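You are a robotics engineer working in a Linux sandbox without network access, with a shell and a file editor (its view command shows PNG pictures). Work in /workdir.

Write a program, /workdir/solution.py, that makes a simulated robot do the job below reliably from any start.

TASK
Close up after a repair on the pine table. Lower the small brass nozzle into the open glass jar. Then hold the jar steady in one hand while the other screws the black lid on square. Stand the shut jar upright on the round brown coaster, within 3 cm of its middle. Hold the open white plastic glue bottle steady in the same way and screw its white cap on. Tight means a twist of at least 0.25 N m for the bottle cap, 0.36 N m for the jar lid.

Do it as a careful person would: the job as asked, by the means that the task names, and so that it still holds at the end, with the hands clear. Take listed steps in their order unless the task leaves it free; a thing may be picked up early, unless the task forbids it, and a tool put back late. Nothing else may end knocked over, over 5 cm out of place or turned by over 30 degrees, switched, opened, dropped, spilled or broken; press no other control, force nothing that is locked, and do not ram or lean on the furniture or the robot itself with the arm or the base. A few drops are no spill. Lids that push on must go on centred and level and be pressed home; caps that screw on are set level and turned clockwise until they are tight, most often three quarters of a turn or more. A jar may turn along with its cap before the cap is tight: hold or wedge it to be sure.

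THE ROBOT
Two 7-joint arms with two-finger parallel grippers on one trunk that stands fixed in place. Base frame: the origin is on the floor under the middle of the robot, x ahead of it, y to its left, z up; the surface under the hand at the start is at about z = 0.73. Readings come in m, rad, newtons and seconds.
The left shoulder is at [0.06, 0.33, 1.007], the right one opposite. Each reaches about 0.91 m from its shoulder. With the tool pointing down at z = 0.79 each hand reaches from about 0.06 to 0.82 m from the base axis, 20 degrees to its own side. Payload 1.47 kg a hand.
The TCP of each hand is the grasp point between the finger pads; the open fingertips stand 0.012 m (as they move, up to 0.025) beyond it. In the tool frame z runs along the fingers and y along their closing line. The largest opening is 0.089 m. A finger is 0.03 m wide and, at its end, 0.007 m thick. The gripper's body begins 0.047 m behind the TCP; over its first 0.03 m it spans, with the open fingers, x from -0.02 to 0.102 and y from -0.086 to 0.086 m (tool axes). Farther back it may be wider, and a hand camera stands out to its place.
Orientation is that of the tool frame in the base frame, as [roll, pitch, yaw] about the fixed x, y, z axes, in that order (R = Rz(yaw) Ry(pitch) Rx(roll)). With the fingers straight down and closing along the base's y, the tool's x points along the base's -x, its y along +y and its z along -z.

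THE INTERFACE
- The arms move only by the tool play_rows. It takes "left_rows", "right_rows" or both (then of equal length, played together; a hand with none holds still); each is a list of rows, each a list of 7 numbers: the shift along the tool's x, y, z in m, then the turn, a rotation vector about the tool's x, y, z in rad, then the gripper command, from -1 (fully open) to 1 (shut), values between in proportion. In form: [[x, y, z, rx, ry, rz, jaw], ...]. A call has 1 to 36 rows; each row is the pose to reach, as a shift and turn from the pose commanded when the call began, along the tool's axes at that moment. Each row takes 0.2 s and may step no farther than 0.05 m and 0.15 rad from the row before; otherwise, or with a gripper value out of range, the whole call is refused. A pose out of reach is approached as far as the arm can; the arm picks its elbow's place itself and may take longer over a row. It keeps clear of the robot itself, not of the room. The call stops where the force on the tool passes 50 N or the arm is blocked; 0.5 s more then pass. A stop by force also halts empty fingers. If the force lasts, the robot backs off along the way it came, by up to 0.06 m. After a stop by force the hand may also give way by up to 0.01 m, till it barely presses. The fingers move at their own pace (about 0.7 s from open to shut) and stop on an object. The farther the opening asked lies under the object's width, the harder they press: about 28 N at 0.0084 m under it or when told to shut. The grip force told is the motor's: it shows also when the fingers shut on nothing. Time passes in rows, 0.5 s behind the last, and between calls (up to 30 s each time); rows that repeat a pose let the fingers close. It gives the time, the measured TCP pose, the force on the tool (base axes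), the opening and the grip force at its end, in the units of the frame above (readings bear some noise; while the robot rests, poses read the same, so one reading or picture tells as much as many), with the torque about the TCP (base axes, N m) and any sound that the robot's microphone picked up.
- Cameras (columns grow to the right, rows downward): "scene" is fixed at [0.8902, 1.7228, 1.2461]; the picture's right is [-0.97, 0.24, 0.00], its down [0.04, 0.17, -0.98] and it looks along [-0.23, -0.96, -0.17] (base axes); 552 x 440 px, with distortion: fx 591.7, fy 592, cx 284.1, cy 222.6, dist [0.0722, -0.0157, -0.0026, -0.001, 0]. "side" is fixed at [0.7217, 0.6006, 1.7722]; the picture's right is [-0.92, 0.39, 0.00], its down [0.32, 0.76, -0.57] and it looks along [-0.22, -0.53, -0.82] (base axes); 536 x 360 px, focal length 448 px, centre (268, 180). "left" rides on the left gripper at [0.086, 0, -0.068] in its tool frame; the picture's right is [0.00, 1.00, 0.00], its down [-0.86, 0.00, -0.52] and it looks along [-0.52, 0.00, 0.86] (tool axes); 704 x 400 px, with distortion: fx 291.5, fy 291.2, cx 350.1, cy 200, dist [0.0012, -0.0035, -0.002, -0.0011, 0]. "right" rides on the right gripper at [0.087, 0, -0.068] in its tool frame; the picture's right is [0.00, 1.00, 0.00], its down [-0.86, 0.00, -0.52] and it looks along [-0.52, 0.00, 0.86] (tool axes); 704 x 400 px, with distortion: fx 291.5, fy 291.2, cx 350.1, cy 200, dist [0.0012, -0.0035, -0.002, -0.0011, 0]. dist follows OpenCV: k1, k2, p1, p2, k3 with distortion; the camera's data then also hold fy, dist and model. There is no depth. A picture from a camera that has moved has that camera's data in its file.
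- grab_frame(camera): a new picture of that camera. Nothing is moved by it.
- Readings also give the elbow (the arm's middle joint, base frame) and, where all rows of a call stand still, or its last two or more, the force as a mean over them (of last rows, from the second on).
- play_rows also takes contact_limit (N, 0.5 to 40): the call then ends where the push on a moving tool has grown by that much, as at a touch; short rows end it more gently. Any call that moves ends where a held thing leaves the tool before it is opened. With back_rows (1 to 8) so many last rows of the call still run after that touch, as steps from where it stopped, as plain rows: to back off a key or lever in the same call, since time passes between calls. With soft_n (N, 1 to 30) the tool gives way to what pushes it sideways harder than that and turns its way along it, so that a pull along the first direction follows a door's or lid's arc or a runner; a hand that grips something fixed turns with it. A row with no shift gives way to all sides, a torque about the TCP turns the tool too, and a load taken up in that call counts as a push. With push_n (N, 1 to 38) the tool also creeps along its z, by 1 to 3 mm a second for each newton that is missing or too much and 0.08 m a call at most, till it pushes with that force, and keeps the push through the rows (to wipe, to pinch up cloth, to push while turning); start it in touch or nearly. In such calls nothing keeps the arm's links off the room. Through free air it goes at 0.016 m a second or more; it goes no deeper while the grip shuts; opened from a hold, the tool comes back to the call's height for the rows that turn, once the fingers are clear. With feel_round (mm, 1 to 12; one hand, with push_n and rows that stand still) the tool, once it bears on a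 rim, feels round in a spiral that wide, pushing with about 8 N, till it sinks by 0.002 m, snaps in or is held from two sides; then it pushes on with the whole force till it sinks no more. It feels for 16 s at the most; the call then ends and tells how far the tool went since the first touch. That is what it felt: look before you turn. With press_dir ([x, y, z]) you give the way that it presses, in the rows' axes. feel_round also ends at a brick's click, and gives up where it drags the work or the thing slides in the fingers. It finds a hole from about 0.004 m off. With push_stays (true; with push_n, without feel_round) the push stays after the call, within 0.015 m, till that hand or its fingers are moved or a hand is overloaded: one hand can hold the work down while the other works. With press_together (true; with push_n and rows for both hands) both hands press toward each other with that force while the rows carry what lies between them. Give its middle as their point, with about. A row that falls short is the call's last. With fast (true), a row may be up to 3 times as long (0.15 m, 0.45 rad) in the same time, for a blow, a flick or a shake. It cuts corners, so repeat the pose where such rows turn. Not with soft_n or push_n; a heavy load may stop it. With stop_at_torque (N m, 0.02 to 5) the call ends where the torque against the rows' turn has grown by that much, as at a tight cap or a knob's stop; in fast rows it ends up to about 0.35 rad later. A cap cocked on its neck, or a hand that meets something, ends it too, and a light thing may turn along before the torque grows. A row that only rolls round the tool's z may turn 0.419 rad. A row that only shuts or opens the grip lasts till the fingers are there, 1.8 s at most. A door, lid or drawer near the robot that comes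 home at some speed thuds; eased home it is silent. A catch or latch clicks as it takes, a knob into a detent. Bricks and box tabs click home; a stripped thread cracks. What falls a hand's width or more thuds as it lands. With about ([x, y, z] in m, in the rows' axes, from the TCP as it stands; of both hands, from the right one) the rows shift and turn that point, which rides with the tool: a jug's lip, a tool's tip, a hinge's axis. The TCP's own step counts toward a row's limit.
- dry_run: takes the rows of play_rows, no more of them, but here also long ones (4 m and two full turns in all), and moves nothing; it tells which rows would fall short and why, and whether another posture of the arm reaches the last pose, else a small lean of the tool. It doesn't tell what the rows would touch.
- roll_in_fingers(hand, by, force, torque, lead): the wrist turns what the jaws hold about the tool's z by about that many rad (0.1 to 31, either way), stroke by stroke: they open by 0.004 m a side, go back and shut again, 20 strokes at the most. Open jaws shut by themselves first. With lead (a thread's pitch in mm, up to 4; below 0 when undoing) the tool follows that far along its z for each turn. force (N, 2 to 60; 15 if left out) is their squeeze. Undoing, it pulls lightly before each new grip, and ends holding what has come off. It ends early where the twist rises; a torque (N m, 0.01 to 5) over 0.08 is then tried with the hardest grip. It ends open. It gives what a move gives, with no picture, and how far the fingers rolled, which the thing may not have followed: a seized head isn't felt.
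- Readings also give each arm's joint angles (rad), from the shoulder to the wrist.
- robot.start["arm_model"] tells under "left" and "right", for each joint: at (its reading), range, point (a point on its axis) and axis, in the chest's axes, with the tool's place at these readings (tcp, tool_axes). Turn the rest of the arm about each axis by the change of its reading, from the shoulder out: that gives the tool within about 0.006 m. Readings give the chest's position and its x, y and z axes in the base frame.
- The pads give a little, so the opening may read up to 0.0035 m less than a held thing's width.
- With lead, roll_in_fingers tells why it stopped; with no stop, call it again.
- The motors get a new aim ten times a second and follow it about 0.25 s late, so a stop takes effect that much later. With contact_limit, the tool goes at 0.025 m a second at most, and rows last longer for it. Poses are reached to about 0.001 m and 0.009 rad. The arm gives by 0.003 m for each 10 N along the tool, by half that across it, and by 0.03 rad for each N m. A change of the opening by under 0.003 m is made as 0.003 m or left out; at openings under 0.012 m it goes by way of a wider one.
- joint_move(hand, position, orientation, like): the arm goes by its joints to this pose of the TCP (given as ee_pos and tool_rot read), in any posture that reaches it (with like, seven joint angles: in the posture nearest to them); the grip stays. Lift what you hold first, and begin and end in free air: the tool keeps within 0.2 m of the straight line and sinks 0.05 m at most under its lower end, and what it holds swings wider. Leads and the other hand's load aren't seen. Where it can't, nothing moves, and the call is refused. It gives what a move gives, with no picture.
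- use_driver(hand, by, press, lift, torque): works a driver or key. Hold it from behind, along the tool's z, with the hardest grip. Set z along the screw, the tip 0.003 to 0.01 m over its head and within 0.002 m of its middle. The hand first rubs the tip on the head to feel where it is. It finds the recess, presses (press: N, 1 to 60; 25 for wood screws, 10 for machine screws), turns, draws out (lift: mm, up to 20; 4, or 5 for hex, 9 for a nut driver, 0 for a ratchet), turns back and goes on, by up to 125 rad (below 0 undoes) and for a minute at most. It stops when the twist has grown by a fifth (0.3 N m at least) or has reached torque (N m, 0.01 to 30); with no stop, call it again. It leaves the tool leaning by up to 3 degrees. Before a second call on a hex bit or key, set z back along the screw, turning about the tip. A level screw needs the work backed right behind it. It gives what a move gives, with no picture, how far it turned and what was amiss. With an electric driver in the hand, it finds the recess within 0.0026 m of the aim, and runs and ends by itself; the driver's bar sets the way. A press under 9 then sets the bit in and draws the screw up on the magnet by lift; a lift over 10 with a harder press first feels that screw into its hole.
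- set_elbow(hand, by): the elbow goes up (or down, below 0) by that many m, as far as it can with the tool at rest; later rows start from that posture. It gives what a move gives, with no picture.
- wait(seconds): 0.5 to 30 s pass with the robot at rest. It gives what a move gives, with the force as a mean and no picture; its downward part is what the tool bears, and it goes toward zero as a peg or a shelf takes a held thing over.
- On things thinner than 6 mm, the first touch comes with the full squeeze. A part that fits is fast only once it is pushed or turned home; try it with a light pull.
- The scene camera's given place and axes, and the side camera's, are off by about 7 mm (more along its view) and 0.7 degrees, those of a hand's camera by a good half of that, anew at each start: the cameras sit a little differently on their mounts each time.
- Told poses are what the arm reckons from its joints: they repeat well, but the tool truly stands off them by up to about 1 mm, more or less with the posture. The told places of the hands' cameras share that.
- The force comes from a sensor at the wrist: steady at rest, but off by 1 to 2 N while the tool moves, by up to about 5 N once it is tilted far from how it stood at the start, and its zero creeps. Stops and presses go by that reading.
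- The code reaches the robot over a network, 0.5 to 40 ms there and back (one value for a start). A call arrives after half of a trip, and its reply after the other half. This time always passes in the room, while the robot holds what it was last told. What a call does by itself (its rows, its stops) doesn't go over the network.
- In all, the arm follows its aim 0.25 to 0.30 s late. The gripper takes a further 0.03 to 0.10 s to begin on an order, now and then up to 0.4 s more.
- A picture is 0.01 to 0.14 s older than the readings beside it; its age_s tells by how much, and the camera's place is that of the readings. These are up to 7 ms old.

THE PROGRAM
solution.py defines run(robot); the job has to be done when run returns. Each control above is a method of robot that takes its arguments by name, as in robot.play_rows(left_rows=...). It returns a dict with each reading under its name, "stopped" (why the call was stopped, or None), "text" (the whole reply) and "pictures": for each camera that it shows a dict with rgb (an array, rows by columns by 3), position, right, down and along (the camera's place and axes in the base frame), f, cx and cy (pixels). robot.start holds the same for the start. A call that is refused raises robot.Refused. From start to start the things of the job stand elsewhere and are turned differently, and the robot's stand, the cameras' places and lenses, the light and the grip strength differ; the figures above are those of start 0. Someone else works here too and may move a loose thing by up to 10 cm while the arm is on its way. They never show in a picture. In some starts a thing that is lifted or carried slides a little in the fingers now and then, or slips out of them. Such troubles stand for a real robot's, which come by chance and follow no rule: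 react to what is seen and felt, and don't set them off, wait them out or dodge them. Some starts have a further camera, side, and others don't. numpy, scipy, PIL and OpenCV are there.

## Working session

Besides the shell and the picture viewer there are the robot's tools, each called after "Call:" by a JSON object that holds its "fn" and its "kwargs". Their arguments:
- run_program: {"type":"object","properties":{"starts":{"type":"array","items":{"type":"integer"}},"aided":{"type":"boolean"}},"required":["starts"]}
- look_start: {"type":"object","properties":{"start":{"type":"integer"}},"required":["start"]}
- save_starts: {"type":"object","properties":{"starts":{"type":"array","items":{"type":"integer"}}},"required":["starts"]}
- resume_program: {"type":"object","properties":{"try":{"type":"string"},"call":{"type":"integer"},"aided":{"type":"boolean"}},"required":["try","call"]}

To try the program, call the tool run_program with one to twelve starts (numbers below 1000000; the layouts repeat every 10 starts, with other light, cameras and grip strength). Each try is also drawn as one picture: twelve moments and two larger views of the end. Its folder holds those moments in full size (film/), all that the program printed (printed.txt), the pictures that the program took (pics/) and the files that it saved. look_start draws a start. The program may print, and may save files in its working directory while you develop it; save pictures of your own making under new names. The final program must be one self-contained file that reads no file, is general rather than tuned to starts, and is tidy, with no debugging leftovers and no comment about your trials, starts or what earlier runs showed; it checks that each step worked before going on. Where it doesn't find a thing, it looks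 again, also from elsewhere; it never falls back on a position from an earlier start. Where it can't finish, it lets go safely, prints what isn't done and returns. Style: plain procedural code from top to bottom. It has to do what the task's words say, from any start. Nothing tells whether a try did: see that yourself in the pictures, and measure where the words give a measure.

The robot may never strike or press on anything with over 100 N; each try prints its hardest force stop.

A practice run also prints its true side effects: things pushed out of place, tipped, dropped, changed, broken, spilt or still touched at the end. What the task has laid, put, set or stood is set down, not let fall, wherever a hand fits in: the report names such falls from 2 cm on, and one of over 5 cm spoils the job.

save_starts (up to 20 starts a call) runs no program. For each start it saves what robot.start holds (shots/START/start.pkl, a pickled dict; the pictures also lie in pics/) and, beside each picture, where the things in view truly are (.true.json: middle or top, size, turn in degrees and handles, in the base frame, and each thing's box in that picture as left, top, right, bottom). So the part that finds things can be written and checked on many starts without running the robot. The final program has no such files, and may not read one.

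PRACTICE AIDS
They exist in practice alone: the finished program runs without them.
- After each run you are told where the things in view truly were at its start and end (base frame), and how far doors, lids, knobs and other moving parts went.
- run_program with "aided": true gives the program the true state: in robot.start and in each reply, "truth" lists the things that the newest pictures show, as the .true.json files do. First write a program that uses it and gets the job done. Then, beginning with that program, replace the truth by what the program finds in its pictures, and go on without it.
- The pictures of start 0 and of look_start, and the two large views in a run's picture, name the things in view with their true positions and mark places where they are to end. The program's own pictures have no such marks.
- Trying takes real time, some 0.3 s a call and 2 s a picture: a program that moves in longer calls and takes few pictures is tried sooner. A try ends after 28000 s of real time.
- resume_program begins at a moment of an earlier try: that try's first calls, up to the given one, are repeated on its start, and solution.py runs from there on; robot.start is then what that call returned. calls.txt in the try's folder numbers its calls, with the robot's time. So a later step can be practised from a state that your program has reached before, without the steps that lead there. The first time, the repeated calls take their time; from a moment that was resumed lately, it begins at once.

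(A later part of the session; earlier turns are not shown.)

```bash
cd /workdir; dev/l.sh 014_start4 2>/dev/null | head -0; cat > dev/l.sh <<'E'
#!/bin/bash
grep -v " jm " /workdir/runs/$1/log.txt | grep -v "${2:-      turn\|let_go\|back_out\|squeeze\|touch_down\|regrip\|reach \|survey }" | cut -c1-${3:-300}
E
dev/l.sh 014_start4 | head -70
```

```text
[0] find_room  -> 0.4266 cpu 1.5 table [ 0.527 -0.012] laptop [ 0.658 -0.035]
[14]  find_room  -> 0.4139 cpu 2.8 table [ 0.533 -0.017] laptop [ 0.658 -0.037]
[14]  sort_out  ->  cpu 4.3 #2 lid [0.3068 0.0021] s0.85/2.0 err [1.8 2.1]; bottle [0.2694 0.1326] s0.77/1.3 err [1.4 1.6]; jar [ 0.4385 -0.2083] s0.89/2.7 err [-0.5  3.7]; coaster [ 0.8178 -0.3888] s0.71/1.0 err [-2.2 -3.8]; cap [0.3081 0.2011] s0.80/2.0 err [3.1 1.1]; nozzle [ 0.2656 -0.2061] s0.7
[26]   look_at left jar ->  cpu 0.3 #3 jar [ 0.4391 -0.2107] s0.76/1.0 err [0.1 1.3]
[29]   look_at left jar ->  cpu 0.2 #4 jar [ 0.4368 -0.2131] s0.75/1.0 err [-2.2 -1.1]
[32]   look_at left jar ->  cpu 0.2 #5 jar [ 0.4398 -0.2139] s0.77/1.0 err [ 0.8 -1.9]
[32]  calibrate left ->  cpu 2.2 [-1.1 -1.  -4.7  2.7  3.7  1.2] lid [0.3041 0.0004] s0.85/2.0 err [-0.9  0.4]; bottle [0.2681 0.1298] s0.77/1.3 err [ 0.1 -1.2]; jar [ 0.4386 -0.2128] s0.77/1.0 err [-0.4 -0.8]; coaster [ 0.8178 -0.3888] s0.71/1.0 err [-2.2 -3.8]; cap [0.3046 0.1994] s0.80/2.0 err [-
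[40]   look_at right jar ->  cpu 0.2 #6 jar [ 0.4413 -0.2131] s0.77/1.0 err [ 2.3 -1.1]
[46]   look_at right jar ->  cpu 0.2 #7 jar [ 0.4415 -0.2094] s0.72/1.0 err [2.5 2.6]
[49]   look_at right jar ->  cpu 0.2 #8 jar [ 0.4381 -0.2116] s0.77/1.0 err [-0.9  0.4]
[49]  calibrate right ->  cpu 2.3 [-1.3 -1.   0.6 -3.4 -0.9  3.7] lid [ 0.307  -0.0009] s0.85/2.0 err [ 2.  -0.9]; bottle [0.2681 0.1298] s0.77/1.3 err [ 0.1 -1.2]; jar [ 0.4403 -0.2114] s0.77/1.0 err [1.3 0.6]; coaster [ 0.8178 -0.3888] s0.71/1.0 err [-2.2 -3.8]; cap [0.3085 0.2007] s0.80/2.0 err [
Next: lower the nozzle into the jar.
[49]  nozzle_options nozzle -> 34 cpu 1.3
[55]  look_at right nozzle ->  cpu 0.2 #9 nozzle [ 0.2652 -0.2096] s0.68/1.0 err [0.2 0.4]
[61]  look_at right nozzle ->  cpu 0.2 #10 nozzle [ 0.265  -0.2087] s0.66/1.0 err [-0.   1.3]
[72]  grasp nozzle ->  cpu 0.0 p=[0.2648, -0.2095, 0.7768] F=[-0.4, 0.2, -0.3] Tz=-0.01 o=0.015 
[73] take nozzle ->  cpu 0.0 p=[0.2643, -0.2081, 0.8271] F=[-0.1, 0.3, -0.8] Tz=0.0 o=0.015 
[75]   JM SETBACK right to [0.3217, -0.2101, 0.8657] stopped (right hand): the held thing left the tool; the commanded pose is now the measured one
Setback: the nozzle slipped out of the right hand.
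      TRUE nozzle [0.265, -0.21, 0.751] -> [0.379, -0.242, 0.739] tilt 101
[88]  sort_out  ->  cpu 3.6 #13 lid [3.05e-01 1.00e-04] s0.86/2.0 err [0.  0.1]; bottle [0.268  0.1301] s0.76/1.4 err [ 0.  -0.9]; jar [ 0.4395 -0.2116] s0.80/1.7 err [0.5 0.4]; coaster [ 0.8211 -0.3854] s0.72/1.0 err [ 1.1 -0.4]; cap [0.306  0.2009] s0.79/2.0 err [1.  0.9]; lying nozzle [ 0.3817 -0
Next: lower the nozzle into the jar.
[94]  nozzle_options nozzle -> 8 cpu 1.0
[106]  look_at right nozzle ->  cpu 0.3 #14 lying nozzle [ 0.3853 -0.2466] s0.49/1.0 err [ 6.3 -4.6]
[114]  look_at right nozzle ->  cpu 0.3 #15 lying nozzle [ 0.3839 -0.2435] s0.65/1.0 err [ 4.9 -1.5]
[122]  grasp nozzle ->  cpu 0.0 p=[0.3669, -0.2286, 0.7609] F=[-0.3, 0.5, -0.1] Tz=0.01 o=0.0241 
[124] take nozzle ->  cpu 0.0 p=[0.3666, -0.2287, 0.8108] F=[-0.7, 0.1, -0.4] Tz=0.03 o=0.0241 
      TRUE nozzle [0.379, -0.242, 0.739] -> [0.442, -0.211, 0.914] tilt 161
[134]  look_at right jar ->  cpu 0.2 #16 jar [ 0.44   -0.2111] s0.73/1.0 err [1.  0.9]
      TRUE nozzle [0.442, -0.211, 0.914] -> [0.442, -0.211, 0.879] tilt 161
[138]  look_at right jar ->  cpu 0.2 #17 jar [ 0.4398 -0.2113] s0.73/0.9 err [0.8 0.7]
      TRUE nozzle [0.442, -0.211, 0.879] -> [0.443, -0.207, 0.743] tilt 101
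[164]  sort_out  ->  cpu 4.2 #20 lid [ 3.056e-01 -1.000e-04] s0.85/2.0 err [ 0.6 -0.1]; bottle [0.2666 0.1301] s0.70/1.2 err [-1.4 -0.9]; jar [ 0.4395 -0.2118] s0.86/2.4 err [0.5 0.2]; coaster [ 0.8208 -0.385 ] s0.72/1.0 err [0.8 0. ]; cap [0.3063 0.2004] s0.81/2.0 err [1.3 0.4]; nozzle MISSING
Next: screw the lid on the jar.
[173]  hold_options jar -> 4 cpu 9.8
[186]  look_at left jar ->  cpu 0.3 #21 jar [ 0.4388 -0.2115] s0.77/1.0 err [-0.2  0.5]
[191]  look_at left jar ->  cpu 0.2 #22 jar [ 0.4387 -0.2116] s0.77/1.0 err [-0.3  0.4]
[201] grasp jar ->  cpu 0.0 p=[0.4408, -0.2045, 0.7899] F=[-0.6, 0.1, 0.4] Tz=0.11 o=0.0655 
[205]  look_at right lid ->  cpu 0.3 #23 lid [0.305  0.0007] s0.75/1.0 err [0.  0.7]
[211]  look_at right lid ->  cpu 0.3 #24 lid [0.3056 0.0009] s0.75/1.0 err [0.6 0.9]
[222]  grasp lid ->  cpu 0.0 p=[0.3054, 0.0005, 0.7545] F=[-0.6, 0.5, -0.7] Tz=0.0 o=0.0553 
[223] take lid ->  cpu 0.0 p=[0.3056, 0.0016, 0.804] F=[-0.4, 0.4, -0.6] Tz=0.0 o=0.0553 
      TRUE lid [0.305, 0.0, 0.737] -> [0.439, -0.212, 0.906] tilt 1
[235]  look_at right jar ->  cpu 0.2 #25 jar [ 0.4409 -0.2119] s0.54/0.9 err [2.9 1.1]
      FEEL ['the right tool went since the first touch: [-0.0032, 0.0006, -0.0087]', 'stopped in row 3 (right hand): it sank and bears again, or is held from two sides; the commanded pose is now the measured one']
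[251] set_on jar ->  cpu 0.0 p=[0.4384, -0.2111, 0.8387] F=[-0.7, 0.3, -0.1] Tz=0.0 o=0.0553 stopped in row 3 (right hand): it sank and bears again, or is held fro
[294] screw jar -> 4.5412 cpu 0.2 p=[0.4381, -0.2109, 0.8426] F=[0.3, 1.0, -0.2] Tz=0.49 o=0.0556 
      TRUE lid [0.439, -0.212, 0.906] -> [0.438, -0.212, 0.824] tilt 0
[318]  sort_out  ->  cpu 2.7 #28 bottle [0.2666 0.1301] s0.70/1.2 err [-1.4 -0.9]; shut jar [ 0.4387 -0.2104] s0.88/2.2 err [0.7 1.6]; coaster [ 0.8207 -0.3856] s0.72/1.0 err [ 0.7 -0.6]; cap [0.3061 0.2007] s0.80/2.0 err [1.1 0.7]
Next: stand the jar on the coaster.
[330]  shifting_options jar  coaster -> 0 cpu 8.0
Setback: no way was found to carry the jar.
[346]  sort_out  ->  cpu 2.7 #31 bottle [0.2686 0.1296] s0.74/1.4 err [ 0.6 -1.4]; shut jar [ 0.4378 -0.2102] s0.88/2.5 err [-0.2  1.8]; coaster [ 0.8206 -0.3856] s0.72/1.0 err [ 0.6 -0.6]; cap [0.3059 0.2009] s0.80/2.0 err [0.9 0.9]
Next: stand the jar on the coaster.
[365]  shifting_options jar  coaster -> 0 cpu 11.7
Setback: no way was found to carry the jar.
[378]  sort_out  ->  cpu 2.5 #34 bottle [0.2663 0.1303] s0.69/1.2 err [-1.7 -0.7]; shut jar [ 0.4388 -0.2103] s0.88/2.2 err [0.8 1.7]; coaster [ 0.8204 -0.3853] s0.72/1.0 err [ 0.4 -0.3]; cap [0.3062 0.2002] s0.81/1.9 err [1.2 0.2]
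Next: stand the jar on the coaster.
[390]  shifting_options jar  coaster -> 0 cpu 9.6
Setback: no way was found to carry the jar.
[406]  sort_out  ->  cpu 2.4 #37 bottle [0.2666 0.1302] s0.69/1.2 err [-1.4 -0.8]; shut jar [ 0.4386 -0.2103] s0.88/2.2 err [0.6 1.7]; coaster [ 0.8218 -0.3852] s0.72/1.0 err [ 1.8 -0.2]; cap [0.3062 0.2002] s0.82/2.0 err [1.2 0.2]
Next: stand the jar on the coaster.
[420]  shifting_options jar  coaster -> 0 cpu 5.9
Setback: no way was found to carry the jar.
[436]  sort_out  ->  cpu 1.3 #40 bottle [0.2666 0.1302] s0.69/1.4 err [-1.4 -0.8]; shut jar [ 0.4384 -0.2105] s0.88/2.2 err [0.4 1.5]; coaster [ 0.8206 -0.3851] s0.71/1.0 err [ 0.6 -0.1]; cap [0.3059 0.2011] s0.80/2.0 err [0.9 1.1]
Next: stand the jar on the coaster.
[451]  shifting_options jar  coaster -> 0 cpu 5.5
Setback: no way was found to carry the jar.
[464]  sort_out  ->  cpu 1.3 #43 bottle [0.2671 0.1305] s0.67/1.4 err [-0.9 -0.5]; shut jar [ 0.4386 -0.2107] s0.88/2.2 err [0.6 1.3]; coaster [ 0.8208 -0.385 ] s0.71/1.0 err [ 0.8 -0. ]; cap [0.3061 0.2009] s0.78/2.0 err [1.1 0.9]
Next: stand the jar on the coaster.
```

```bash
cd /workdir; dev/l.sh 014_start5 | head -90
```

```text
[0] find_room  -> 0.4311 cpu 1.7 table [ 0.542 -0.013] laptop [ 0.607 -0.033]
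[12]  find_room  -> 0.5053 cpu 2.8 table [ 0.548 -0.018] laptop [ 0.603 -0.033]
[12]  sort_out  ->  cpu 3.8 #2 lid [0.2875 0.1406] s0.85/2.0 err [-2.5 -8.4]; bottle [0.3882 0.2313] s0.77/1.4 err [-6.8 -1.7]; jar MISSING; coaster [ 0.685  -0.3321] s0.81/1.7 err [-6.   8.9]; cap [0.2843 0.3459] s0.70/1.0 err [-5.7 -3.1]; nozzle [ 0.3781 -0.2335] s0.68/2.1 err [-2.9 -2.5]
[22]  sort_out  ->  cpu 5.0 #3 lid [0.2878 0.1413] s0.80/2.5 err [-2.2 -7.7]; bottle [0.3971 0.2334] s0.84/2.4 err [2.1 0.4]; jar MISSING; coaster [ 0.685  -0.3321] s0.81/1.7 err [-6.   8.9]; cap [0.2883 0.3465] s0.75/1.6 err [-1.7 -2.5]; nozzle [ 0.3781 -0.2335] s0.68/2.2 err [-2.9 -2.5]
[34]  sort_out  ->  cpu 6.3 #4 lid [0.2923 0.1454] s0.86/3.5 err [ 2.3 -3.6]; bottle [0.3972 0.2334] s0.86/2.6 err [2.2 0.4]; jar MISSING; coaster [ 0.6856 -0.3327] s0.82/2.1 err [-5.4  8.3]; cap [0.2883 0.3465] s0.75/1.6 err [-1.7 -2.5]; nozzle [ 0.3813 -0.2294] s0.74/3.4 err [0.3 1.6]
[43]  sort_out  ->  cpu 7.4 #5 lid [0.2924 0.1507] s0.80/4.4 err [2.4 1.7]; bottle [0.3961 0.2345] s0.88/3.6 err [1.1 1.5]; jar [ 0.3726 -0.0572] s0.60/4.6 err [-0.4  7.8]; coaster [ 0.6856 -0.3327] s0.82/2.1 err [-5.4  8.3]; cap [0.2883 0.3465] s0.75/1.6 err [-1.7 -2.5]; nozzle [ 0.3815 -0.2281] s0
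[56]   look_at left jar ->  cpu 0.2 #6 jar [ 0.3724 -0.056 ] s0.77/1.0 err [-0.6  9. ]
[62]   look_at left jar ->  cpu 0.3 #7 jar [ 0.3676 -0.0697] s0.70/1.0 err [-5.4 -4.7]
[66]   look_at left jar ->  cpu 0.2 #8 jar [ 0.3813 -0.0676] s0.75/1.0 err [ 8.3 -2.6]
[66]  calibrate left ->  cpu 2.5 [ 2.2  7.5 -4.8 -1.4  3.4 -3.5] lid [0.291  0.1492] s0.80/4.4 err [1.  0.2]; bottle [0.3967 0.2332] s0.88/3.6 err [1.7 0.2]; jar [ 0.3738 -0.0646] s0.75/1.0 err [0.8 0.4]; coaster [ 0.6856 -0.3327] s0.82/2.1 err [-5.4  8.3]; cap [0.2909 0.3496] s0.75/1.6 err [0.9 0.6
[71]   look_at right jar ->  cpu 0.3 #9 jar [ 0.378  -0.0677] s0.73/1.0 err [ 5.  -2.7]
[75]   look_at right jar ->  cpu 0.2 #10 jar [ 0.3705 -0.0599] s0.77/1.0 err [-2.5  5.1]
[78]   look_at right jar ->  cpu 0.3 #11 jar [ 0.3675 -0.0698] s0.77/1.0 err [-5.5 -4.8]
[78]  calibrate right ->  cpu 2.6 [  3.4  -1.8  -2.1  -3.  -10.5  -1.6] lid [0.2903 0.1449] s0.80/4.4 err [ 0.3 -4.1]; bottle [0.3967 0.2332] s0.88/3.6 err [1.7 0.2]; jar [ 0.372  -0.0658] s0.77/1.0 err [-1.  -0.8]; coaster [ 0.6856 -0.3327] s0.82/2.1 err [-5.4  8.3]; cap [0.29   0.3418] s0.75/1.6 e
Next: lower the nozzle into the jar.
[78]  nozzle_options nozzle -> 63 cpu 1.8
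[85]  look_at right nozzle ->  cpu 0.1 #12 nozzle [ 0.379  -0.2323] s0.66/1.0 err [-2.  -1.3]
[90]  look_at right nozzle ->  cpu 0.3 #13 nozzle [ 0.3793 -0.2314] s0.65/1.0 err [-1.7 -0.4]
[103]  grasp nozzle ->  cpu 0.0 p=[0.3798, -0.2316, 0.7772] F=[0.0, 0.2, 0.2] Tz=-0.01 o=0.014 
[104] take nozzle ->  cpu 0.0 p=[0.3791, -0.2309, 0.8278] F=[0.0, 0.3, 0.1] Tz=-0.01 o=0.014 
      TRUE nozzle [0.381, -0.231, 0.751] -> [0.372, -0.064, 0.901] tilt 1
[107]  look_at right jar ->  cpu 0.1 #14 jar [ 0.3722 -0.0657] s0.77/1.0 err [-0.8 -0.7]
      TRUE nozzle [0.372, -0.064, 0.901] -> [0.372, -0.063, 0.867] tilt 1
[112]  look_at right jar ->  cpu 0.1 #15 jar [ 0.3719 -0.0658] s0.72/0.8 err [-1.1 -0.8]
      TRUE nozzle [0.372, -0.063, 0.867] -> [0.373, -0.063, 0.755] tilt 0
[137]  sort_out  ->  cpu 4.0 #18 lid [0.2912 0.1476] s0.84/1.8 err [ 1.2 -1.4]; bottle [0.3963 0.235 ] s0.78/1.3 err [1.3 2. ]; jar [ 0.3733 -0.0647] s0.82/2.0 err [0.3 0.3]; coaster [ 0.6884 -0.342 ] s0.76/1.3 err [-2.6 -1. ]; cap [0.2914 0.3499] s0.72/1.0 err [1.4 0.9]; nozzle MISSING
Next: screw the lid on the jar.
[146]  hold_options jar -> 4 cpu 12.3
[162]  look_at right jar ->  cpu 0.1 #19 jar [ 0.3702 -0.0625] s0.74/1.0 err [-2.8  2.5]
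[167]  look_at right jar ->  cpu 0.2 #20 jar [ 0.3693 -0.0624] s0.75/0.9 err [-3.7  2.6]
[175] grasp jar ->  cpu 0.0 p=[0.3736, -0.0692, 0.7896] F=[0.3, 0.4, 0.2] Tz=0.0 o=0.0655 
[184]  look_at left lid ->  cpu 0.3 #21 lid [0.2906 0.1489] s0.76/1.0 err [ 0.6 -0.1]
[190]  look_at left lid ->  cpu 0.3 #22 lid [0.2906 0.1499] s0.76/1.0 err [0.6 0.9]
[201]  grasp lid ->  cpu 0.0 p=[0.2912, 0.1491, 0.7539] F=[0.5, -0.2, 3.3] Tz=0.01 o=0.0556 
[202] take lid ->  cpu 0.0 p=[0.2894, 0.15, 0.8032] F=[-0.2, 0.2, 0.9] Tz=-0.01 o=0.0556 
      TRUE lid [0.29, 0.149, 0.737] -> [0.369, -0.063, 0.901] tilt 0
[208]  look_at left jar ->  cpu 0.3 #23 jar [ 0.3739 -0.0651] s0.58/0.8 err [ 1.9 -0.1]
      FEEL ['the left tool went since the first touch: [-0.0021, 0.0005, -0.0084]', 'stopped in row 3 (left hand): it sank and bears again, or is held from two sides; the commanded pose is now the measured one']
[220] set_on jar ->  cpu 0.0 p=[0.3721, -0.065, 0.8433] F=[-0.1, 0.1, 1.3] Tz=0.0 o=0.0556 stopped in row 3 (left hand): it sank and bears again, or is held from
[260] screw jar -> 4.5264 cpu 0.2 p=[0.3732, -0.0653, 0.8429] F=[-0.8, 0.3, 1.0] Tz=0.49 o=0.056 
      TRUE lid [0.369, -0.063, 0.901] -> [0.372, -0.065, 0.824] tilt 0
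[291]  sort_out  ->  cpu 2.8 #26 bottle [0.3962 0.235 ] s0.78/1.3 err [1.2 2. ]; shut jar [ 0.3725 -0.0652] s0.86/2.0 err [ 0.5 -0.2]; coaster [ 0.6885 -0.3421] s0.78/1.3 err [-2.5 -1.1]; cap [0.2913 0.3495] s0.72/1.0 err [1.3 0.5]
Next: stand the jar on the coaster.
[297]  shifting_options jar  coaster -> 1 cpu 16.7
[316]  look_at right jar ->  cpu 0.2 #27 shut jar [ 0.3714 -0.066 ] s0.76/1.0 err [-0.6 -1. ]
[320]  look_at right jar ->  cpu 0.2 #28 shut jar [ 0.3697 -0.0627] s0.77/1.0 err [-2.3  2.3]
[331]  grasp jar ->  cpu 0.0 p=[0.3722, -0.0666, 0.795] F=[0.5, 0.6, 0.5] Tz=0.03 o=0.0655 
[332] take jar ->  cpu 0.0 p=[0.3724, -0.068, 0.8347] F=[-0.1, 0.6, -2.8] Tz=0.0 o=0.0655 
[348] set_down jar ->  cpu 0.0 p=[0.6829, -0.3428, 0.8034] F=[-0.1, 0.1, 0.4] Tz=-0.02 o=0.0773 
      TRUE nozzle [0.372, -0.064, 0.755] -> [0.688, -0.341, 0.763] tilt 0
      TRUE jar [0.372, -0.065, 0.779] -> [0.684, -0.342, 0.787] tilt 0
      TRUE lid [0.372, -0.065, 0.824] -> [0.684, -0.342, 0.832] tilt 0
[363]  sort_out  ->  cpu 2.8 #31 bottle [0.3963 0.2355] s0.77/1.3 err [1.3 2.5]; shut jar [ 0.682 -0.342] s0.73/1.0 err [-2.  0.]; coaster [ 0.6879 -0.3428] s0.74/1.2 err [-3.1 -1.8]; cap [0.2915 0.3504] s0.71/1.0 err [1.5 1.4]
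Next: screw the cap on the bottle.
[379]  hold_options bottle -> 4 cpu 38.0
[414]  look_at right bottle ->  cpu 0.1 #32 bottle [0.393  0.2359] s0.69/0.9 err [-2.   2.9]
[418]  look_at right bottle ->  cpu 0.1 #33 bottle [0.3929 0.2358] s0.61/0.8 err [-2.1  2.8]
[426] grasp bottle ->  cpu 0.0 p=[0.3948, 0.2282, 0.8109] F=[0.2, 0.6, 0.2] Tz=0.01 o=0.0497 
[433]  look_at left cap ->  cpu 0.1 #34 cap [0.2914 0.3487] s0.74/1.0 err [ 1.4 -0.3]
[439]  look_at left cap ->  cpu 0.1 #35 cap [0.2907 0.3493] s0.74/1.0 err [0.7 0.3]
[450]  grasp cap ->  cpu 0.0 p=[0.2908, 0.3497, 0.7566] F=[0.6, 0.5, 0.7] Tz=0.0 o=0.0367 
[451] take cap ->  cpu 0.0 p=[0.2905, 0.3493, 0.8064] F=[0.8, 0.5, 0.6] Tz=0.0 o=0.0367 
   JM FAIL left from [1.477, -0.812, -1.033, 2.512, 2.417, -1.227, 0.386] to [1.073, -0.627, -0.694, 2.487, 1.125, -0.062, 0.142] got [1.477, -0.812, -1.033, 2.512, 2.417, -1.227, 0.386] other [0.967, 0.859, -0.295, 1.829, 2.079, 1.442, -2.618] gap 0.075
   JM FAIL left from [1.477, -0.812, -1.033, 2.512, 2.417, -1.227, 0.386] to [1.073, -0.627, -0.694, 2.487, 1.125, -0.062, 0.142] got [1.477, -0.812, -1.033, 2.512, 2.417, -1.227, 0.386] other [0.967, 0.859, -0.295, 1.829, 2.079, 1.442, -2.618] gap 0.075
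   JM FAIL left from [1.477, -0.812, -1.033, 2.512, 2.417, -1.227, 0.386] to [1.202, -0.656, -0.806, 2.484, 1.061, -0.047, 0.198] got [1.477, -0.812, -1.033, 2.512, 2.417, -1.227, 0.386] other [0.967, 0.859, -0.295, 1.829, 2.079, 1.442, -2.618] gap 0.075
   JM FAIL left from [1.477, -0.812, -1.033, 2.512, 2.417, -1.227, 0.386] to [1.097, -0.631, -0.715, 2.486, 1.114, -0.06, 0.283] got [1.477, -0.812, -1.033, 2.512, 2.417, -1.227, 0.386] other [0.967, 0.859, -0.295, 1.829, 2.079, 1.442, -2.618] gap 0.075
   JM FAIL left from [1.477, -0.812, -1.033, 2.512, 2.417, -1.227, 0.386] to [0.934, -0.614, -0.569, 2.488, 1.185, -0.068, 0.09] got [1.477, -0.812, -1.033, 2.512, 2.417, -1.227, 0.386] other [0.967, 0.859, -0.295, 1.829, 2.079, 1.442, -2.618] gap 0.075
   JM FAIL left from [1.477, -0.812, -1.033, 2.512, 2.417, -1.227, 0.386] to [1.073, -0.627, -0.694, 2.487, 1.125, -0.062, 0.142] got [1.477, -0.812, -1.033, 2.512, 2.417, -1.227, 0.386] other [0.967, 0.859, -0.295, 1.829, 2.079, 1.442, -2.618] gap 0.075
   JM FAIL left from [1.477, -0.812, -1.033, 2.512, 2.417, -1.227, 0.386] to [1.202, -0.656, -0.806, 2.484, 1.061, -0.047, 0.198] got [1.477, -0.812, -1.033, 2.512, 2.417, -1.227, 0.386] other [0.967, 0.859, -0.295, 1.829, 2.079, 1.442, -2.618] gap 0.075
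   JM FAIL left from [1.477, -0.812, -1.033, 2.512, 2.417, -1.227, 0.386] to [1.097, -0.631, -0.715, 2.486, 1.114, -0.06, 0.283] got [1.477, -0.812, -1.033, 2.512, 2.417, -1.227, 0.386] other [0.967, 0.859, -0.295, 1.829, 2.079, 1.442, -2.618] gap 0.075
   JM FAIL left from [1.306, -0.906, -0.951, 2.48, 1.656, -0.51, 0.354] to [1.103, -0.966, -0.859, 2.453, 0.902, 0.249, 0.333] got [1.306, -0.906, -0.951, 2.48, 1.656, -0.51, 0.354] other [0.967, 0.859, -0.295, 1.829, 2.079, 1.442, -2.618] gap 0.119
   JM FAIL left from [1.306, -0.906, -0.951, 2.48, 1.656, -0.51, 0.354] to [1.018, -1.013, -0.818, 2.437, 0.521, 0.608, 0.317] got [1.306, -0.906, -0.951, 2.48, 1.656, -0.51, 0.354] other [0.967, 0.859, -0.295, 1.829, 2.079, 1.442, -2.618] gap 0.119
   JM FAIL left from [1.306, -0.906, -0.951, 2.48, 1.656, -0.51, 0.354] to [0.938, -0.961, -0.792, 2.445, 0.564, 0.564, 0.651] got [1.306, -0.906, -0.951, 2.48, 1.656, -0.51, 0.354] other [0.967, 0.859, -0.295, 1.829, 2.079, 1.442, -2.618] gap 0.119
   JM FAIL left from [1.306, -0.906, -0.951, 2.48, 1.656, -0.51, 0.354] to [0.944, -0.965, -0.794, 2.444, 0.561, 0.567, -0.13] got [1.306, -0.906, -0.951, 2.48, 1.656, -0.51, 0.354] other [0.967, 0.859, -0.295, 1.829, 2.079, 1.442, -2.618] gap 0.119
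   JM FAIL left from [1.306, -0.906, -0.951, 2.48, 1.656, -0.51, 0.354] to [1.089, -1.066, -0.831, 2.429, 0.485, 0.656, -0.022] got [1.306, -0.906, -0.951, 2.48, 1.656, -0.51, 0.354] other [0.967, 0.859, -0.295, 1.829, 2.079, 1.442, -2.618] gap 0.119
   JM FAIL left from [1.306, -0.906, -0.951, 2.48, 1.656, -0.51, 0.354] to [1.018, -1.013, -0.818, 2.437, 0.521, 0.608, 0.317] got [1.306, -0.906, -0.951, 2.48, 1.656, -0.51, 0.354] other [0.967, 0.859, -0.295, 1.829, 2.079, 1.442, -2.618] gap 0.119
   JM FAIL left from [1.306, -0.906, -0.951, 2.48, 1.656, -0.51, 0.354] to [0.938, -0.961, -0.792, 2.445, 0.564, 0.564, 0.651] got [1.306, -0.906, -0.951, 2.48, 1.656, -0.51, 0.354] other [0.967, 0.859, -0.295, 1.829, 2.079, 1.442, -2.618] gap 0.119
   JM FAIL left from [1.306, -0.906, -0.951, 2.48, 1.656, -0.51, 0.354] to [0.944, -0.965, -0.794, 2.444, 0.561, 0.567, -0.13] got [1.306, -0.906, -0.951, 2.48, 1.656, -0.51, 0.354] other [0.967, 0.859, -0.295, 1.829, 2.079, 1.442, -2.618] gap 0.119
Setback: no clear way was found for the left arm.
[460] put_aside left -> !! cpu 0.2 p=[0.5267, 0.3318, 1.031] F=[0.8, 0.3, 1.1] Tz=-0.06 o=0.0367 
Setback: no clear posture was found.
      TRUE cap [0.29, 0.349, 0.738] -> [0.548, 0.344, 0.748] tilt 90
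[508]  sort_out  ->  cpu 2.8 #38 bottle [0.3942 0.233 ] s0.73/1.1 err [ 0.2 -0. ]; shut jar [ 0.6818 -0.3418] s0.70/0.9 err [-2.2  0.2]; coaster [ 0.6877 -0.3432] s0.72/0.9 err [-3.3 -2.2]; cap [ 0.6554 -0.3184] s0.60/1.0 err [ 107.4 -662.4]
Next: screw the cap on the bottle.
[517]  hold_options bottle -> 0 cpu 35.4
[517] hold_options bottle -> 4 cpu 4.9
[517]  shifting_options cap -> 0 cpu 5.7
Setback: no way was found to carry the cap.
[557]  sort_out  ->  cpu 3.0 #41 bottle [0.3948 0.2335] s0.78/1.3 err [0.8 0.5]; shut jar [ 0.6816 -0.3413] s0.70/0.9 err [-2.4  0.7]; coaster [ 0.6885 -0.3423] s0.75/1.1 err [-2.5 -1.3]; cap [ 0.6543 -0.3188] s0.66/1.1 err [ 106.3 -662.8]
Next: screw the cap on the bottle.
```

```bash
cd /workdir; dev/l.sh 014_start7 "      turn\|let_go\|back_out\|squeeze\|regrip\|reach \|survey " 260 | sed -n '20,140p'
```

```text
[111]  look_at right nozzle ->  cpu 0.2 #14 nozzle [ 0.3627 -0.1197] s0.63/1.0 err [-1.3  1.3]
[116]   touch_down right -> 0.0003 cpu 0.0 p=[0.3625, -0.1205, 0.7773] F=[-0.2, 0.2, 0.6] Tz=0.01 o=0.0436 
[120]  grasp nozzle ->  cpu 0.0 p=[0.3629, -0.1201, 0.7765] F=[-0.2, 0.1, 0.5] Tz=-0.01 o=0.014 
[121] take nozzle ->  cpu 0.0 p=[0.363, -0.1194, 0.8274] F=[0.1, 0.0, 0.2] Tz=0.0 o=0.014 
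      TRUE nozzle [0.364, -0.121, 0.751] -> [0.419, -0.228, 0.905] tilt 0
[124]  look_at right jar ->  cpu 0.2 #15 jar [ 0.4182 -0.2269] s0.77/1.0 err [-0.8  1.1]
[127]  touch_down right -> 0.0001 cpu 0.0 p=[0.4182, -0.2269, 0.8951] F=[-0.3, 0.3, 0.2] Tz=0.0 o=0.014 
      TRUE nozzle [0.419, -0.228, 0.905] -> [0.418, -0.227, 0.87] tilt 0
[127]  look_at right jar ->  cpu 0.2 #16 jar [ 0.4185 -0.227 ] s0.72/0.8 err [-0.5  1. ]
[135] touch_down right -> -0.0001 cpu 0.0 p=[0.418, -0.2276, 0.8469] F=[-0.1, 0.1, 0.3] Tz=-0.01 o=0.014 
      TRUE nozzle [0.418, -0.227, 0.87] -> [0.418, -0.228, 0.755] tilt 0
[156]  sort_out  ->  cpu 4.6 #19 lid [0.3909 0.0798] s0.86/2.0 err [ 0.9 -0.2]; bottle [0.4833 0.2782] s0.77/1.1 err [0.3 0.2]; jar [ 0.4184 -0.2268] s0.82/1.5 err [0.4 1.2]; coaster MISSING; cap [0.3899 0.2809] s0.79/1.4 err [-0.1  0.9]; nozzle MISSING
[166]  sort_out  ->  cpu 5.7 #20 lid [0.3909 0.0797] s0.86/2.3 err [ 0.9 -0.3]; bottle [0.4825 0.2779] s0.86/2.0 err [-0.5 -0.1]; jar [ 0.4184 -0.2268] s0.82/1.5 err [0.4 1.2]; coaster MISSING; cap [0.3899 0.2809] s0.79/1.4 err [-0.1  0.9]; nozzle MISSING
[182]  sort_out  ->  cpu 7.5 #21 lid [0.3907 0.0798] s0.89/3.0 err [ 0.7 -0.2]; bottle [0.4825 0.2779] s0.86/2.0 err [-0.5 -0.1]; jar [ 0.4181 -0.2267] s0.88/2.5 err [0.1 1.3]; coaster MISSING; cap [0.3899 0.2809] s0.79/1.4 err [-0.1  0.9]; nozzle MISSING
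[199]  sort_out  ->  cpu 8.3 #22 lid [0.3905 0.0793] s0.91/4.0 err [ 0.5 -0.7]; bottle [0.4825 0.2779] s0.87/2.3 err [-0.5 -0.1]; jar [ 0.4181 -0.2266] s0.89/2.6 err [0.1 1.4]; coaster MISSING; cap [0.3895 0.2804] s0.84/2.4 err [-0.5  0.4]; nozzle MISSING
[214]  sort_out  ->  cpu 9.5 #23 lid [0.3905 0.0793] s0.91/4.0 err [ 0.5 -0.7]; bottle [0.4825 0.2779] s0.87/2.3 err [-0.5 -0.1]; jar [ 0.418  -0.2266] s0.92/3.6 err [-0.   1.4]; coaster [ 0.8714 -0.4213] s0.59/1.6 err [-3.6 -3.3]; cap [0.3895 0.2804] s0.84/2.
Next: screw the lid on the jar.
[234]  hold_options jar -> 0 cpu 27.2
[234] hold_options jar -> 3 cpu 4.1
[234]  shifting_options lid -> 1 cpu 6.0
[268]  look_at right lid ->  cpu 0.3 #24 lid [0.3889 0.0812] s0.76/1.0 err [-1.1  1.2]
[274]  touch_down right -> 0.0004 cpu 0.0 p=[0.3895, 0.0808, 0.804] F=[-0.2, -0.1, 0.1] Tz=0.0 o=0.0776 
[274]  look_at right lid ->  cpu 0.3 #25 lid [0.3892 0.0812] s0.76/1.0 err [-0.8  1.2]
[282]   touch_down right -> -0.0001 cpu 0.0 p=[0.3894, 0.0809, 0.7535] F=[0.0, 0.0, 0.4] Tz=0.01 o=0.0776 
[285]  grasp lid ->  cpu 0.0 p=[0.3887, 0.0815, 0.7537] F=[-0.1, -0.1, 0.1] Tz=0.0 o=0.056 
[286] take lid ->  cpu 0.0 p=[0.3894, 0.0805, 0.8037] F=[-0.4, -0.1, -0.2] Tz=-0.01 o=0.0556 
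[287]   JM SETBACK right to [0.3896, 0.0805, 0.8037] stopped (right hand): the held thing left the tool; the commanded pose is now the measured one
Setback: the lid slipped out of the right hand.
[313]  sort_out  ->  cpu 4.5 #28 lid [0.3876 0.0803] s0.84/1.8 err [ 0.6 -0.7]; bottle [0.4833 0.2782] s0.79/1.2 err [0.3 0.2]; jar [ 0.4181 -0.2271] s0.82/1.4 err [0.1 0.9]; coaster MISSING; cap [0.39   0.2804] s0.76/1.0 err [-0.   0.4]; nozzle MISSING
[323]  sort_out  ->  cpu 5.7 #29 lid [0.3876 0.0803] s0.85/2.2 err [ 0.6 -0.7]; bottle [0.4826 0.2781] s0.85/2.1 err [-0.4  0.1]; jar [ 0.4181 -0.2271] s0.82/1.4 err [0.1 0.9]; coaster MISSING; cap [0.39   0.2804] s0.76/1.0 err [-0.   0.4]; nozzle MISSING
[336]  sort_out  ->  cpu 7.2 #30 lid [0.3876 0.0801] s0.88/3.0 err [ 0.6 -0.9]; bottle [0.4826 0.2781] s0.86/2.2 err [-0.4  0.1]; jar [ 0.418  -0.2268] s0.88/2.4 err [0.  1.2]; coaster MISSING; cap [0.3893 0.2824] s0.82/1.5 err [-0.7  2.4]; nozzle MISSING
[346]  sort_out  ->  cpu 8.5 #31 lid [0.3873 0.0804] s0.91/4.0 err [ 0.3 -0.6]; bottle [0.4826 0.2781] s0.86/2.4 err [-0.4  0.1]; jar [ 0.4177 -0.2276] s0.91/3.4 err [-0.3  0.4]; coaster MISSING; cap [0.3893 0.2824] s0.83/1.7 err [-0.7  2.4]; nozzle MISSING
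[360]  sort_out  ->  cpu 9.7 #32 lid [0.3873 0.0804] s0.92/4.6 err [ 0.3 -0.6]; bottle [0.4826 0.2781] s0.86/2.4 err [-0.4  0.1]; jar [ 0.4177 -0.2274] s0.93/4.4 err [-0.3  0.6]; coaster [ 0.8715 -0.4189] s0.55/2.0 err [-3.5 -0.9]; cap [0.3893 0.2824] s0.83/1.
Next: screw the lid on the jar.
[377]  hold_options jar -> 2 cpu 29.0
[412]  look_at left jar ->  cpu 0.2 #33 jar [ 0.418  -0.2286] s0.77/1.0 err [ 0.  -0.6]
[418]  touch_down left -> 0.0003 cpu 0.0 p=[0.4133, -0.2233, 0.83] F=[-1.1, 1.1, 2.0] Tz=-0.02 o=0.0888 
[418]  look_at left jar ->  cpu 0.2 #34 jar [ 0.4176 -0.228 ] s0.77/1.0 err [-0.4 -0. ]
[425]  touch_down left -> -0.001 cpu 0.0 p=[0.4117, -0.2217, 0.7887] F=[-1.2, 1.2, 2.1] Tz=-0.02 o=0.0888 
[429] grasp jar ->  cpu 0.0 p=[0.4126, -0.2226, 0.7899] F=[-1.0, 1.1, 1.9] Tz=-0.05 o=0.0657 
Setback: the lid cannot be taken from above.
[458]  sort_out  ->  cpu 4.7 #37 lid [0.3877 0.0808] s0.85/2.0 err [ 0.7 -0.2]; bottle [0.4834 0.2785] s0.78/1.2 err [0.4 0.5]; jar [ 0.4177 -0.2278] s0.82/1.4 err [-0.3  0.2]; coaster MISSING; cap [0.3898 0.2803] s0.76/1.0 err [-0.2  0.3]; nozzle MISSING
[467]  sort_out  ->  cpu 4.7 #38 lid [0.3877 0.0808] s0.86/2.3 err [ 0.7 -0.2]; bottle [0.4824 0.278 ] s0.85/2.1 err [-0.6 -0. ]; jar [ 0.4177 -0.2278] s0.82/1.4 err [-0.3  0.2]; coaster MISSING; cap [0.3898 0.2803] s0.76/1.0 err [-0.2  0.3]; nozzle MISSING
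[479]  sort_out  ->  cpu 3.6 #39 lid [0.3877 0.081 ] s0.89/3.3 err [ 0.7 -0. ]; bottle [0.4824 0.278 ] s0.85/2.1 err [-0.6 -0. ]; jar [ 0.4177 -0.2275] s0.88/2.4 err [-0.3  0.5]; coaster MISSING; cap [0.3898 0.2803] s0.76/1.0 err [-0.2  0.3]; nozzle MISSING
[488]  sort_out  ->  cpu 4.2 #40 lid [0.3876 0.0806] s0.91/4.3 err [ 0.6 -0.4]; bottle [0.4824 0.2779] s0.87/2.3 err [-0.6 -0.1]; jar [ 0.4177 -0.2275] s0.89/2.6 err [-0.3  0.5]; coaster MISSING; cap [0.3897 0.2802] s0.84/2.0 err [-0.3  0.2]; nozzle MISSING
[502]  sort_out  ->  cpu 4.7 #41 lid [0.3876 0.0806] s0.92/4.8 err [ 0.6 -0.4]; bottle [0.4824 0.2779] s0.87/2.3 err [-0.6 -0.1]; jar [ 0.4174 -0.2275] s0.90/3.6 err [-0.6  0.5]; coaster [ 0.8719 -0.4197] s0.55/2.0 err [-3.1 -1.7]; cap [0.3897 0.2802] s0.84/2.
Next: screw the lid on the jar.
[518]  hold_options jar -> 1 cpu 25.4
[550]  look_at left jar ->  cpu 0.3 #42 jar [ 0.4176 -0.229 ] s0.77/1.0 err [-0.4 -1. ]
[555]  touch_down left -> 0.0004 cpu 0.0 p=[0.4108, -0.2254, 0.8301] F=[-1.2, 0.7, 1.9] Tz=-0.02 o=0.0888 
[555]  look_at left jar ->  cpu 0.2 #43 jar [ 0.4173 -0.2286] s0.77/1.0 err [-0.7 -0.6]
[562]  touch_down left -> -0.0002 cpu 0.0 p=[0.41, -0.2242, 0.7895] F=[-1.2, 0.8, 2.1] Tz=-0.05 o=0.0888 
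[566] grasp jar ->  cpu 0.0 p=[0.4106, -0.2244, 0.7896] F=[-1.0, 1.2, 2.1] Tz=-0.05 o=0.064 
[573]  look_at right lid ->  cpu 0.2 #44 lid [0.3864 0.0822] s0.75/1.0 err [-0.6  1.2]
[579]  touch_down right -> -0.0008 cpu 0.0 p=[0.3868, 0.0824, 0.8028] F=[-0.6, 0.3, 0.3] Tz=0.0 o=0.078 
[579]  look_at right lid ->  cpu 0.2 #45 lid [0.387  0.0824] s0.75/1.0 err [0.  1.4]
[587]   touch_down right -> -0.0006 cpu 0.0 p=[0.387, 0.0824, 0.753] F=[-0.6, 0.2, 0.1] Tz=0.0 o=0.078 
[591]  grasp lid ->  cpu 0.0 p=[0.387, 0.0822, 0.7541] F=[-0.6, 0.1, 0.4] Tz=0.0 o=0.056 
[592] take lid ->  cpu 0.0 p=[0.387, 0.0814, 0.8035] F=[-0.7, 0.0, 0.1] Tz=0.01 o=0.056 
      TRUE lid [0.387, 0.081, 0.737] -> [0.417, -0.228, 0.902] tilt 0
[600]  look_at right jar ->  cpu 0.1 #46 jar [ 0.4169 -0.2278] s0.70/0.8 err [-1.1  1.2]
[609]  touch_down right -> 0.0089 cpu 0.0 p=[0.4165, -0.2277, 0.8515] F=[-0.3, -0.1, -0.1] Tz=0.0 o=0.056 stopped in row 3 (right hand): the force on the tool changed by as muc
      FEEL ['the right tool went since the first touch: [0.0037, -0.0016, 0.0001]']
[627] set_on jar ->  cpu 0.1 p=[0.4207, -0.2298, 0.8434] F=[-1.9, 0.0, 4.2] Tz=0.04 o=0.056 
[670] screw jar -> 4.5034 cpu 0.2 p=[0.4202, -0.2296, 0.842] F=[-1.9, -2.3, 1.0] Tz=0.53 o=0.0556 
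      TRUE lid [0.417, -0.228, 0.902] -> [0.419, -0.229, 0.824] tilt 0
[699]  sort_out  ->  cpu 3.3 #49 bottle [0.4832 0.2784] s0.77/1.1 err [0.2 0.4]; shut jar [ 0.4194 -0.2271] s0.84/1.6 err [0.4 1.9]; coaster MISSING; cap [0.3896 0.281 ] s0.76/1.5 err [-0.4  1. ]
[706]  sort_out  ->  cpu 3.2 #50 bottle [0.4823 0.278 ] s0.85/2.0 err [-0.7  0. ]; shut jar [ 0.4194 -0.2271] s0.84/1.6 err [0.4 1.9]; coaster MISSING; cap [0.3896 0.281 ] s0.76/1.5 err [-0.4  1. ]
[713]  sort_out  ->  cpu 4.3 #51 bottle [0.4823 0.278 ] s0.86/2.1 err [-0.7  0. ]; shut jar [ 0.4194 -0.2273] s0.89/2.6 err [0.4 1.7]; coaster MISSING; cap [0.389 0.283] s0.83/1.8 err [-1.  3.]
[720]  sort_out  ->  cpu 5.2 #52 bottle [0.4824 0.278 ] s0.86/2.3 err [-0.6  0. ]; shut jar [ 0.4194 -0.2264] s0.92/3.6 err [0.4 2.6]; coaster MISSING; cap [0.3889 0.2828] s0.84/2.1 err [-1.1  2.8]
[731]  sort_out  ->  cpu 6.0 #53 bottle [0.4824 0.278 ] s0.86/2.3 err [-0.6  0. ]; shut jar [ 0.4195 -0.2268] s0.93/4.6 err [0.5 2.2]; coaster [ 0.8704 -0.4218] s0.57/1.6 err [-4.6 -3.8]; cap [0.3889 0.2828] s0.84/2.1 err [-1.1  2.8]
Next: stand the jar on the coaster.
[738]  shifting_options jar  coaster -> 1 cpu 1.8
[748]  look_at right jar ->  cpu 0.2 #54 shut jar [ 0.4188 -0.2272] s0.77/1.0 err [-0.2  1.8]
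[753]  touch_down right -> -0.0001 cpu 0.0 p=[0.4205, -0.2194, 0.8296] F=[-1.0, 0.0, 0.2] Tz=0.13 o=0.0888 
[753]  look_at right jar ->  cpu 0.2 #55 shut jar [ 0.4188 -0.2272] s0.76/1.0 err [-0.2  1.8]
[758]   touch_down right -> 0.0003 cpu 0.0 p=[0.4211, -0.2192, 0.79] F=[-1.2, 0.3, 0.0] Tz=0.18 o=0.0888 
[762]  grasp jar ->  cpu 0.0 p=[0.4214, -0.2193, 0.7904] F=[-1.5, 0.3, 0.2] Tz=0.21 o=0.0657 
[763] take jar ->  cpu 0.0 p=[0.4209, -0.2185, 0.8293] F=[-0.9, 0.4, -3.4] Tz=0.13 o=0.0657 
[777]  touch_down right -> 0.004 cpu 0.0 p=[0.8656, -0.4163, 0.8017] F=[-0.2, 0.1, 0.7] Tz=0.04 o=0.0657 stopped in row 4 (right hand): the force on the tool changed by as muc
[778] set_down jar ->  cpu 0.0 p=[0.8656, -0.4164, 0.8017] F=[-1.4, 0.8, 0.2] Tz=0.06 o=0.0772 
      TRUE nozzle [0.419, -0.229, 0.755] -> [0.866, -0.425, 0.763] tilt 0
      TRUE jar [0.419, -0.229, 0.779] -> [0.873, -0.423, 0.787] tilt 0
      TRUE lid [0.419, -0.229, 0.824] -> [0.873, -0.423, 0.832] tilt 0
[799]  sort_out  ->  cpu 2.7 #58 bottle [0.4835 0.2787] s0.78/1.2 err [0.5 0.7]; shut jar [ 0.8704 -0.4206] s0.75/1.0 err [-2.6  2.4]; coaster [ 0.8744 -0.4206] s0.59/0.7 err [-0.6 -2.6]; cap [0.3903 0.2806] s0.76/1.0 err [0.3 0.6]
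Next: screw the cap on the bottle.
[810]  hold_options bottle -> 4 cpu 11.8
[825]  look_at right bottle ->  cpu 0.1 #59 bottle [0.482  0.2791] s0.71/0.9 err [-1.   1.1]
[830]  touch_down right -> -0.0004 cpu 0.0 p=[0.4846, 0.2714, 0.8503] F=[-0.6, 0.3, 0.4] Tz=-0.05 o=0.074 
[830]  look_at right bottle ->  cpu 0.1 #60 bottle [0.4825 0.2797] s0.58/0.8 err [-0.5  1.7]
[837]  touch_down right -> -0.0003 cpu 0.0 p=[0.4845, 0.2716, 0.8104] F=[-0.1, 0.2, 0.8] Tz=0.0 o=0.074 
[841] grasp bottle ->  cpu 0.0 p=[0.4847, 0.272, 0.8105] F=[-0.5, -0.4, 0.7] Tz=-0.02 o=0.0491 
[849]  look_at left cap ->  cpu 0.3 #61 cap [0.39   0.2796] s0.77/1.0 err [-0.  -0.4]
[855]  touch_down left -> -0.0002 cpu 0.0 p=[0.3901, 0.2795, 0.806] F=[-0.5, 0.2, 0.5] Tz=-0.01 o=0.0592 
[855]  look_at left cap ->  cpu 0.3 #62 cap [0.3899 0.2799] s0.76/1.0 err [-0.1 -0.1]
[862]   touch_down left -> -0.0002 cpu 0.0 p=[0.39, 0.2805, 0.756] F=[-0.4, 0.2, 0.4] Tz=0.0 o=0.0592 
[865]  grasp cap ->  cpu 0.0 p=[0.3898, 0.2796, 0.7562] F=[-0.5, 0.1, 0.5] Tz=-0.01 o=0.0364 
[866] take cap ->  cpu 0.0 p=[0.3894, 0.2797, 0.8067] F=[-0.6, 0.2, 0.2] Tz=-0.01 o=0.0364 
      TRUE cap [0.39, 0.28, 0.738] -> [0.483, 0.279, 0.942] tilt 0
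[878]  look_at left bottle ->  cpu 0.1 #63 bottle [0.4824 0.2787] s0.61/1.0 err [-0.6 -0.3]
[887]  touch_down left -> -0.0006 cpu 0.0 p=[0.4828, 0.2788, 0.8846] F=[-0.5, 0.4, 0.6] Tz=-0.01 o=0.0364 stopped in row 10 (left hand): the force on the tool changed by as muc
[887] set_on bottle ->  cpu 0.0 p=[0.4828, 0.2788, 0.8846] F=[-0.5, 0.4, 0.6] Tz=-0.01 o=0.0364 stopped in row 10 (left hand): the force on the tool changed by as muc
[923] screw bottle -> 4.5678 cpu 0.2 p=[0.4833, 0.2796, 0.8852] F=[0.2, 0.2, 0.2] Tz=0.36 o=0.0364 
      TRUE cap [0.483, 0.279, 0.942] -> [0.483, 0.279, 0.864] tilt 0
[950]  sort_out  ->  cpu 2.1 #66 shut bottle [0.4834 0.2778] s0.80/1.4 err [ 0.4 -1.2]; shut jar [ 0.8707 -0.4209] s0.76/1.0 err [-2.3  2.1]; coaster [ 0.8769 -0.4198] s0.59/0.7 err [ 1.9 -1.8]
```

```bash
cd /workdir; grep -n -A22 "look_at right jar.*#.*" runs/014_start9/log.txt | grep -v " jm " | grep -B6 -A14 FEEL | cut -c1-250; grep "JM FAIL" runs/014_start[479]/log.txt | cut -c1-330; grep -i -n "refus" runs/014_start5/calls.txt | head -3 | cut -c1-400; sed -n 1,8p runs/014_start5/calls.txt
```

```text
70-[157]  touch_down left -> -0.0002 cpu 0.0 p=[0.3244, -0.2655, 0.8295] F=[0.0, -0.7, -0.3] Tz=0.06 o=0.0888 
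--
89:[192]  look_at right jar ->  cpu 0.1 #20 jar [ 0.3328 -0.2715] s0.65/0.8 err [0.8 1.5]
90-[197] reach jar turn_options right ->  cpu 1.1 p=[0.3322, -0.2713, 0.8573] F=[0.2, -0.1, -0.2] Tz=0.0 o=0.0551 
91-[200]  touch_down right -> 0.0054 cpu 0.0 p=[0.3335, -0.2713, 0.848] F=[0.8, -1.0, -0.2] Tz=0.0 o=0.0551 stopped in row 3 (right hand): the force on the tool changed by as muc
92-[218]      turn 0.00 {'push_n': 6, 'feel_round': 6} z=0.8396 yaw=-0.005 F=[3.6, 4.8, 5.5] T=[0.15, 0.1, -0.08] To=0.15 
93-      FEEL ['the right tool went since the first touch: [-0.0026, -0.0027, -0.0001]']
94-[218] set_on jar ->  cpu 0.1 p=[0.3309, -0.2745, 0.8396] F=[3.6, 4.8, 5.5] Tz=-0.08 o=0.0551 
95-[220]   let_go right -> 0.066 cpu 0.0 p=[0.3313, -0.2737, 0.84] F=[0.2, 0.0, -0.2] Tz=0.01 o=0.066 
96-[225]   squeeze right lid ->  cpu 0.0 p=[0.332, -0.274, 0.8431] F=[-1.7, 2.9, 2.2] Tz=-0.03 o=0.0551 
97-[225]  regrip lid -> -0.01 cpu 0.0 p=[0.332, -0.274, 0.8431] F=[-1.7, 2.9, 2.2] Tz=-0.03 o=0.0551 
98-[230]      turn 1.91 {'push_n': 4, 'stop_at_torque': 0.14} z=0.8416 yaw=-1.907 F=[-1.6, 3.3, 2.2] T=[0.01, 0.14, 0.06] To=0.01 
99-[232]   let_go right -> 0.0663 cpu 0.0 p=[0.3314, -0.2733, 0.8418] F=[0.0, 0.0, -0.2] Tz=0.01 o=0.0663 
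100-[235]      turn -1.91 {} z=0.8414 yaw=0.002 F=[-0.4, -0.1, 0.2] T=[0.03, -0.07, -0.01] To=0.08 
101-[239]   squeeze right lid ->  cpu 0.0 p=[0.3306, -0.274, 0.8429] F=[-0.6, 2.7, 0.2] Tz=0.04 o=0.0561 
102-[239]  regrip lid -> -0.01 cpu 0.0 p=[0.3306, -0.274, 0.8429] F=[-0.6, 2.7, 0.2] Tz=0.04 o=0.0561 
103-[242]      turn 1.91 {'push_n': 4, 'stop_at_torque': 0.14} z=0.8416 yaw=-1.913 F=[-1.7, 2.7, 4.8] T=[0.02, 0.12, 0.04] To=-0.02 
104-[245]   let_go right -> 0.066 cpu 0.0 p=[0.3313, -0.2727, 0.8416] F=[0.2, 0.0, -0.1] Tz=-0.01 o=0.066 
105-[248]      turn -1.91 {} z=0.8405 yaw=0.005 F=[-0.3, -0.2, -0.3] T=[0.04, -0.06, -0.01] To=0.02 
106-[252]   squeeze right lid ->  cpu 0.0 p=[0.3309, -0.2739, 0.8434] F=[-0.5, 3.0, 0.2] Tz=-0.03 o=0.0561 
107-[252]  regrip lid -> -0.02 cpu 0.0 p=[0.3309, -0.2739, 0.8434] F=[-0.5, 3.0, 0.2] Tz=-0.03 o=0.0561 
runs/014_start4/log.txt:   JM FAIL left from [0.131, -0.819, -0.403, 2.438, -0.293, 1.485, -1.695] to [1.387, -1.224, -0.61, 2.014, -0.572, 1.972, -1.603] got [1.134, -1.063, -0.623, 2.035, -0.436, 1.847, -1.801] other [-0.876, -0.642, 0.539, 2.309, 0.319, 1.414, -2.053] gap 0.101
1 2.9 s joint_move
2 2.9 s grab_frame
3 6.9 s joint_move
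4 6.9 s grab_frame
5 9.5 s joint_move
6 11.8 s joint_move
7 11.8 s grab_frame
8 22.4 s joint_move
```

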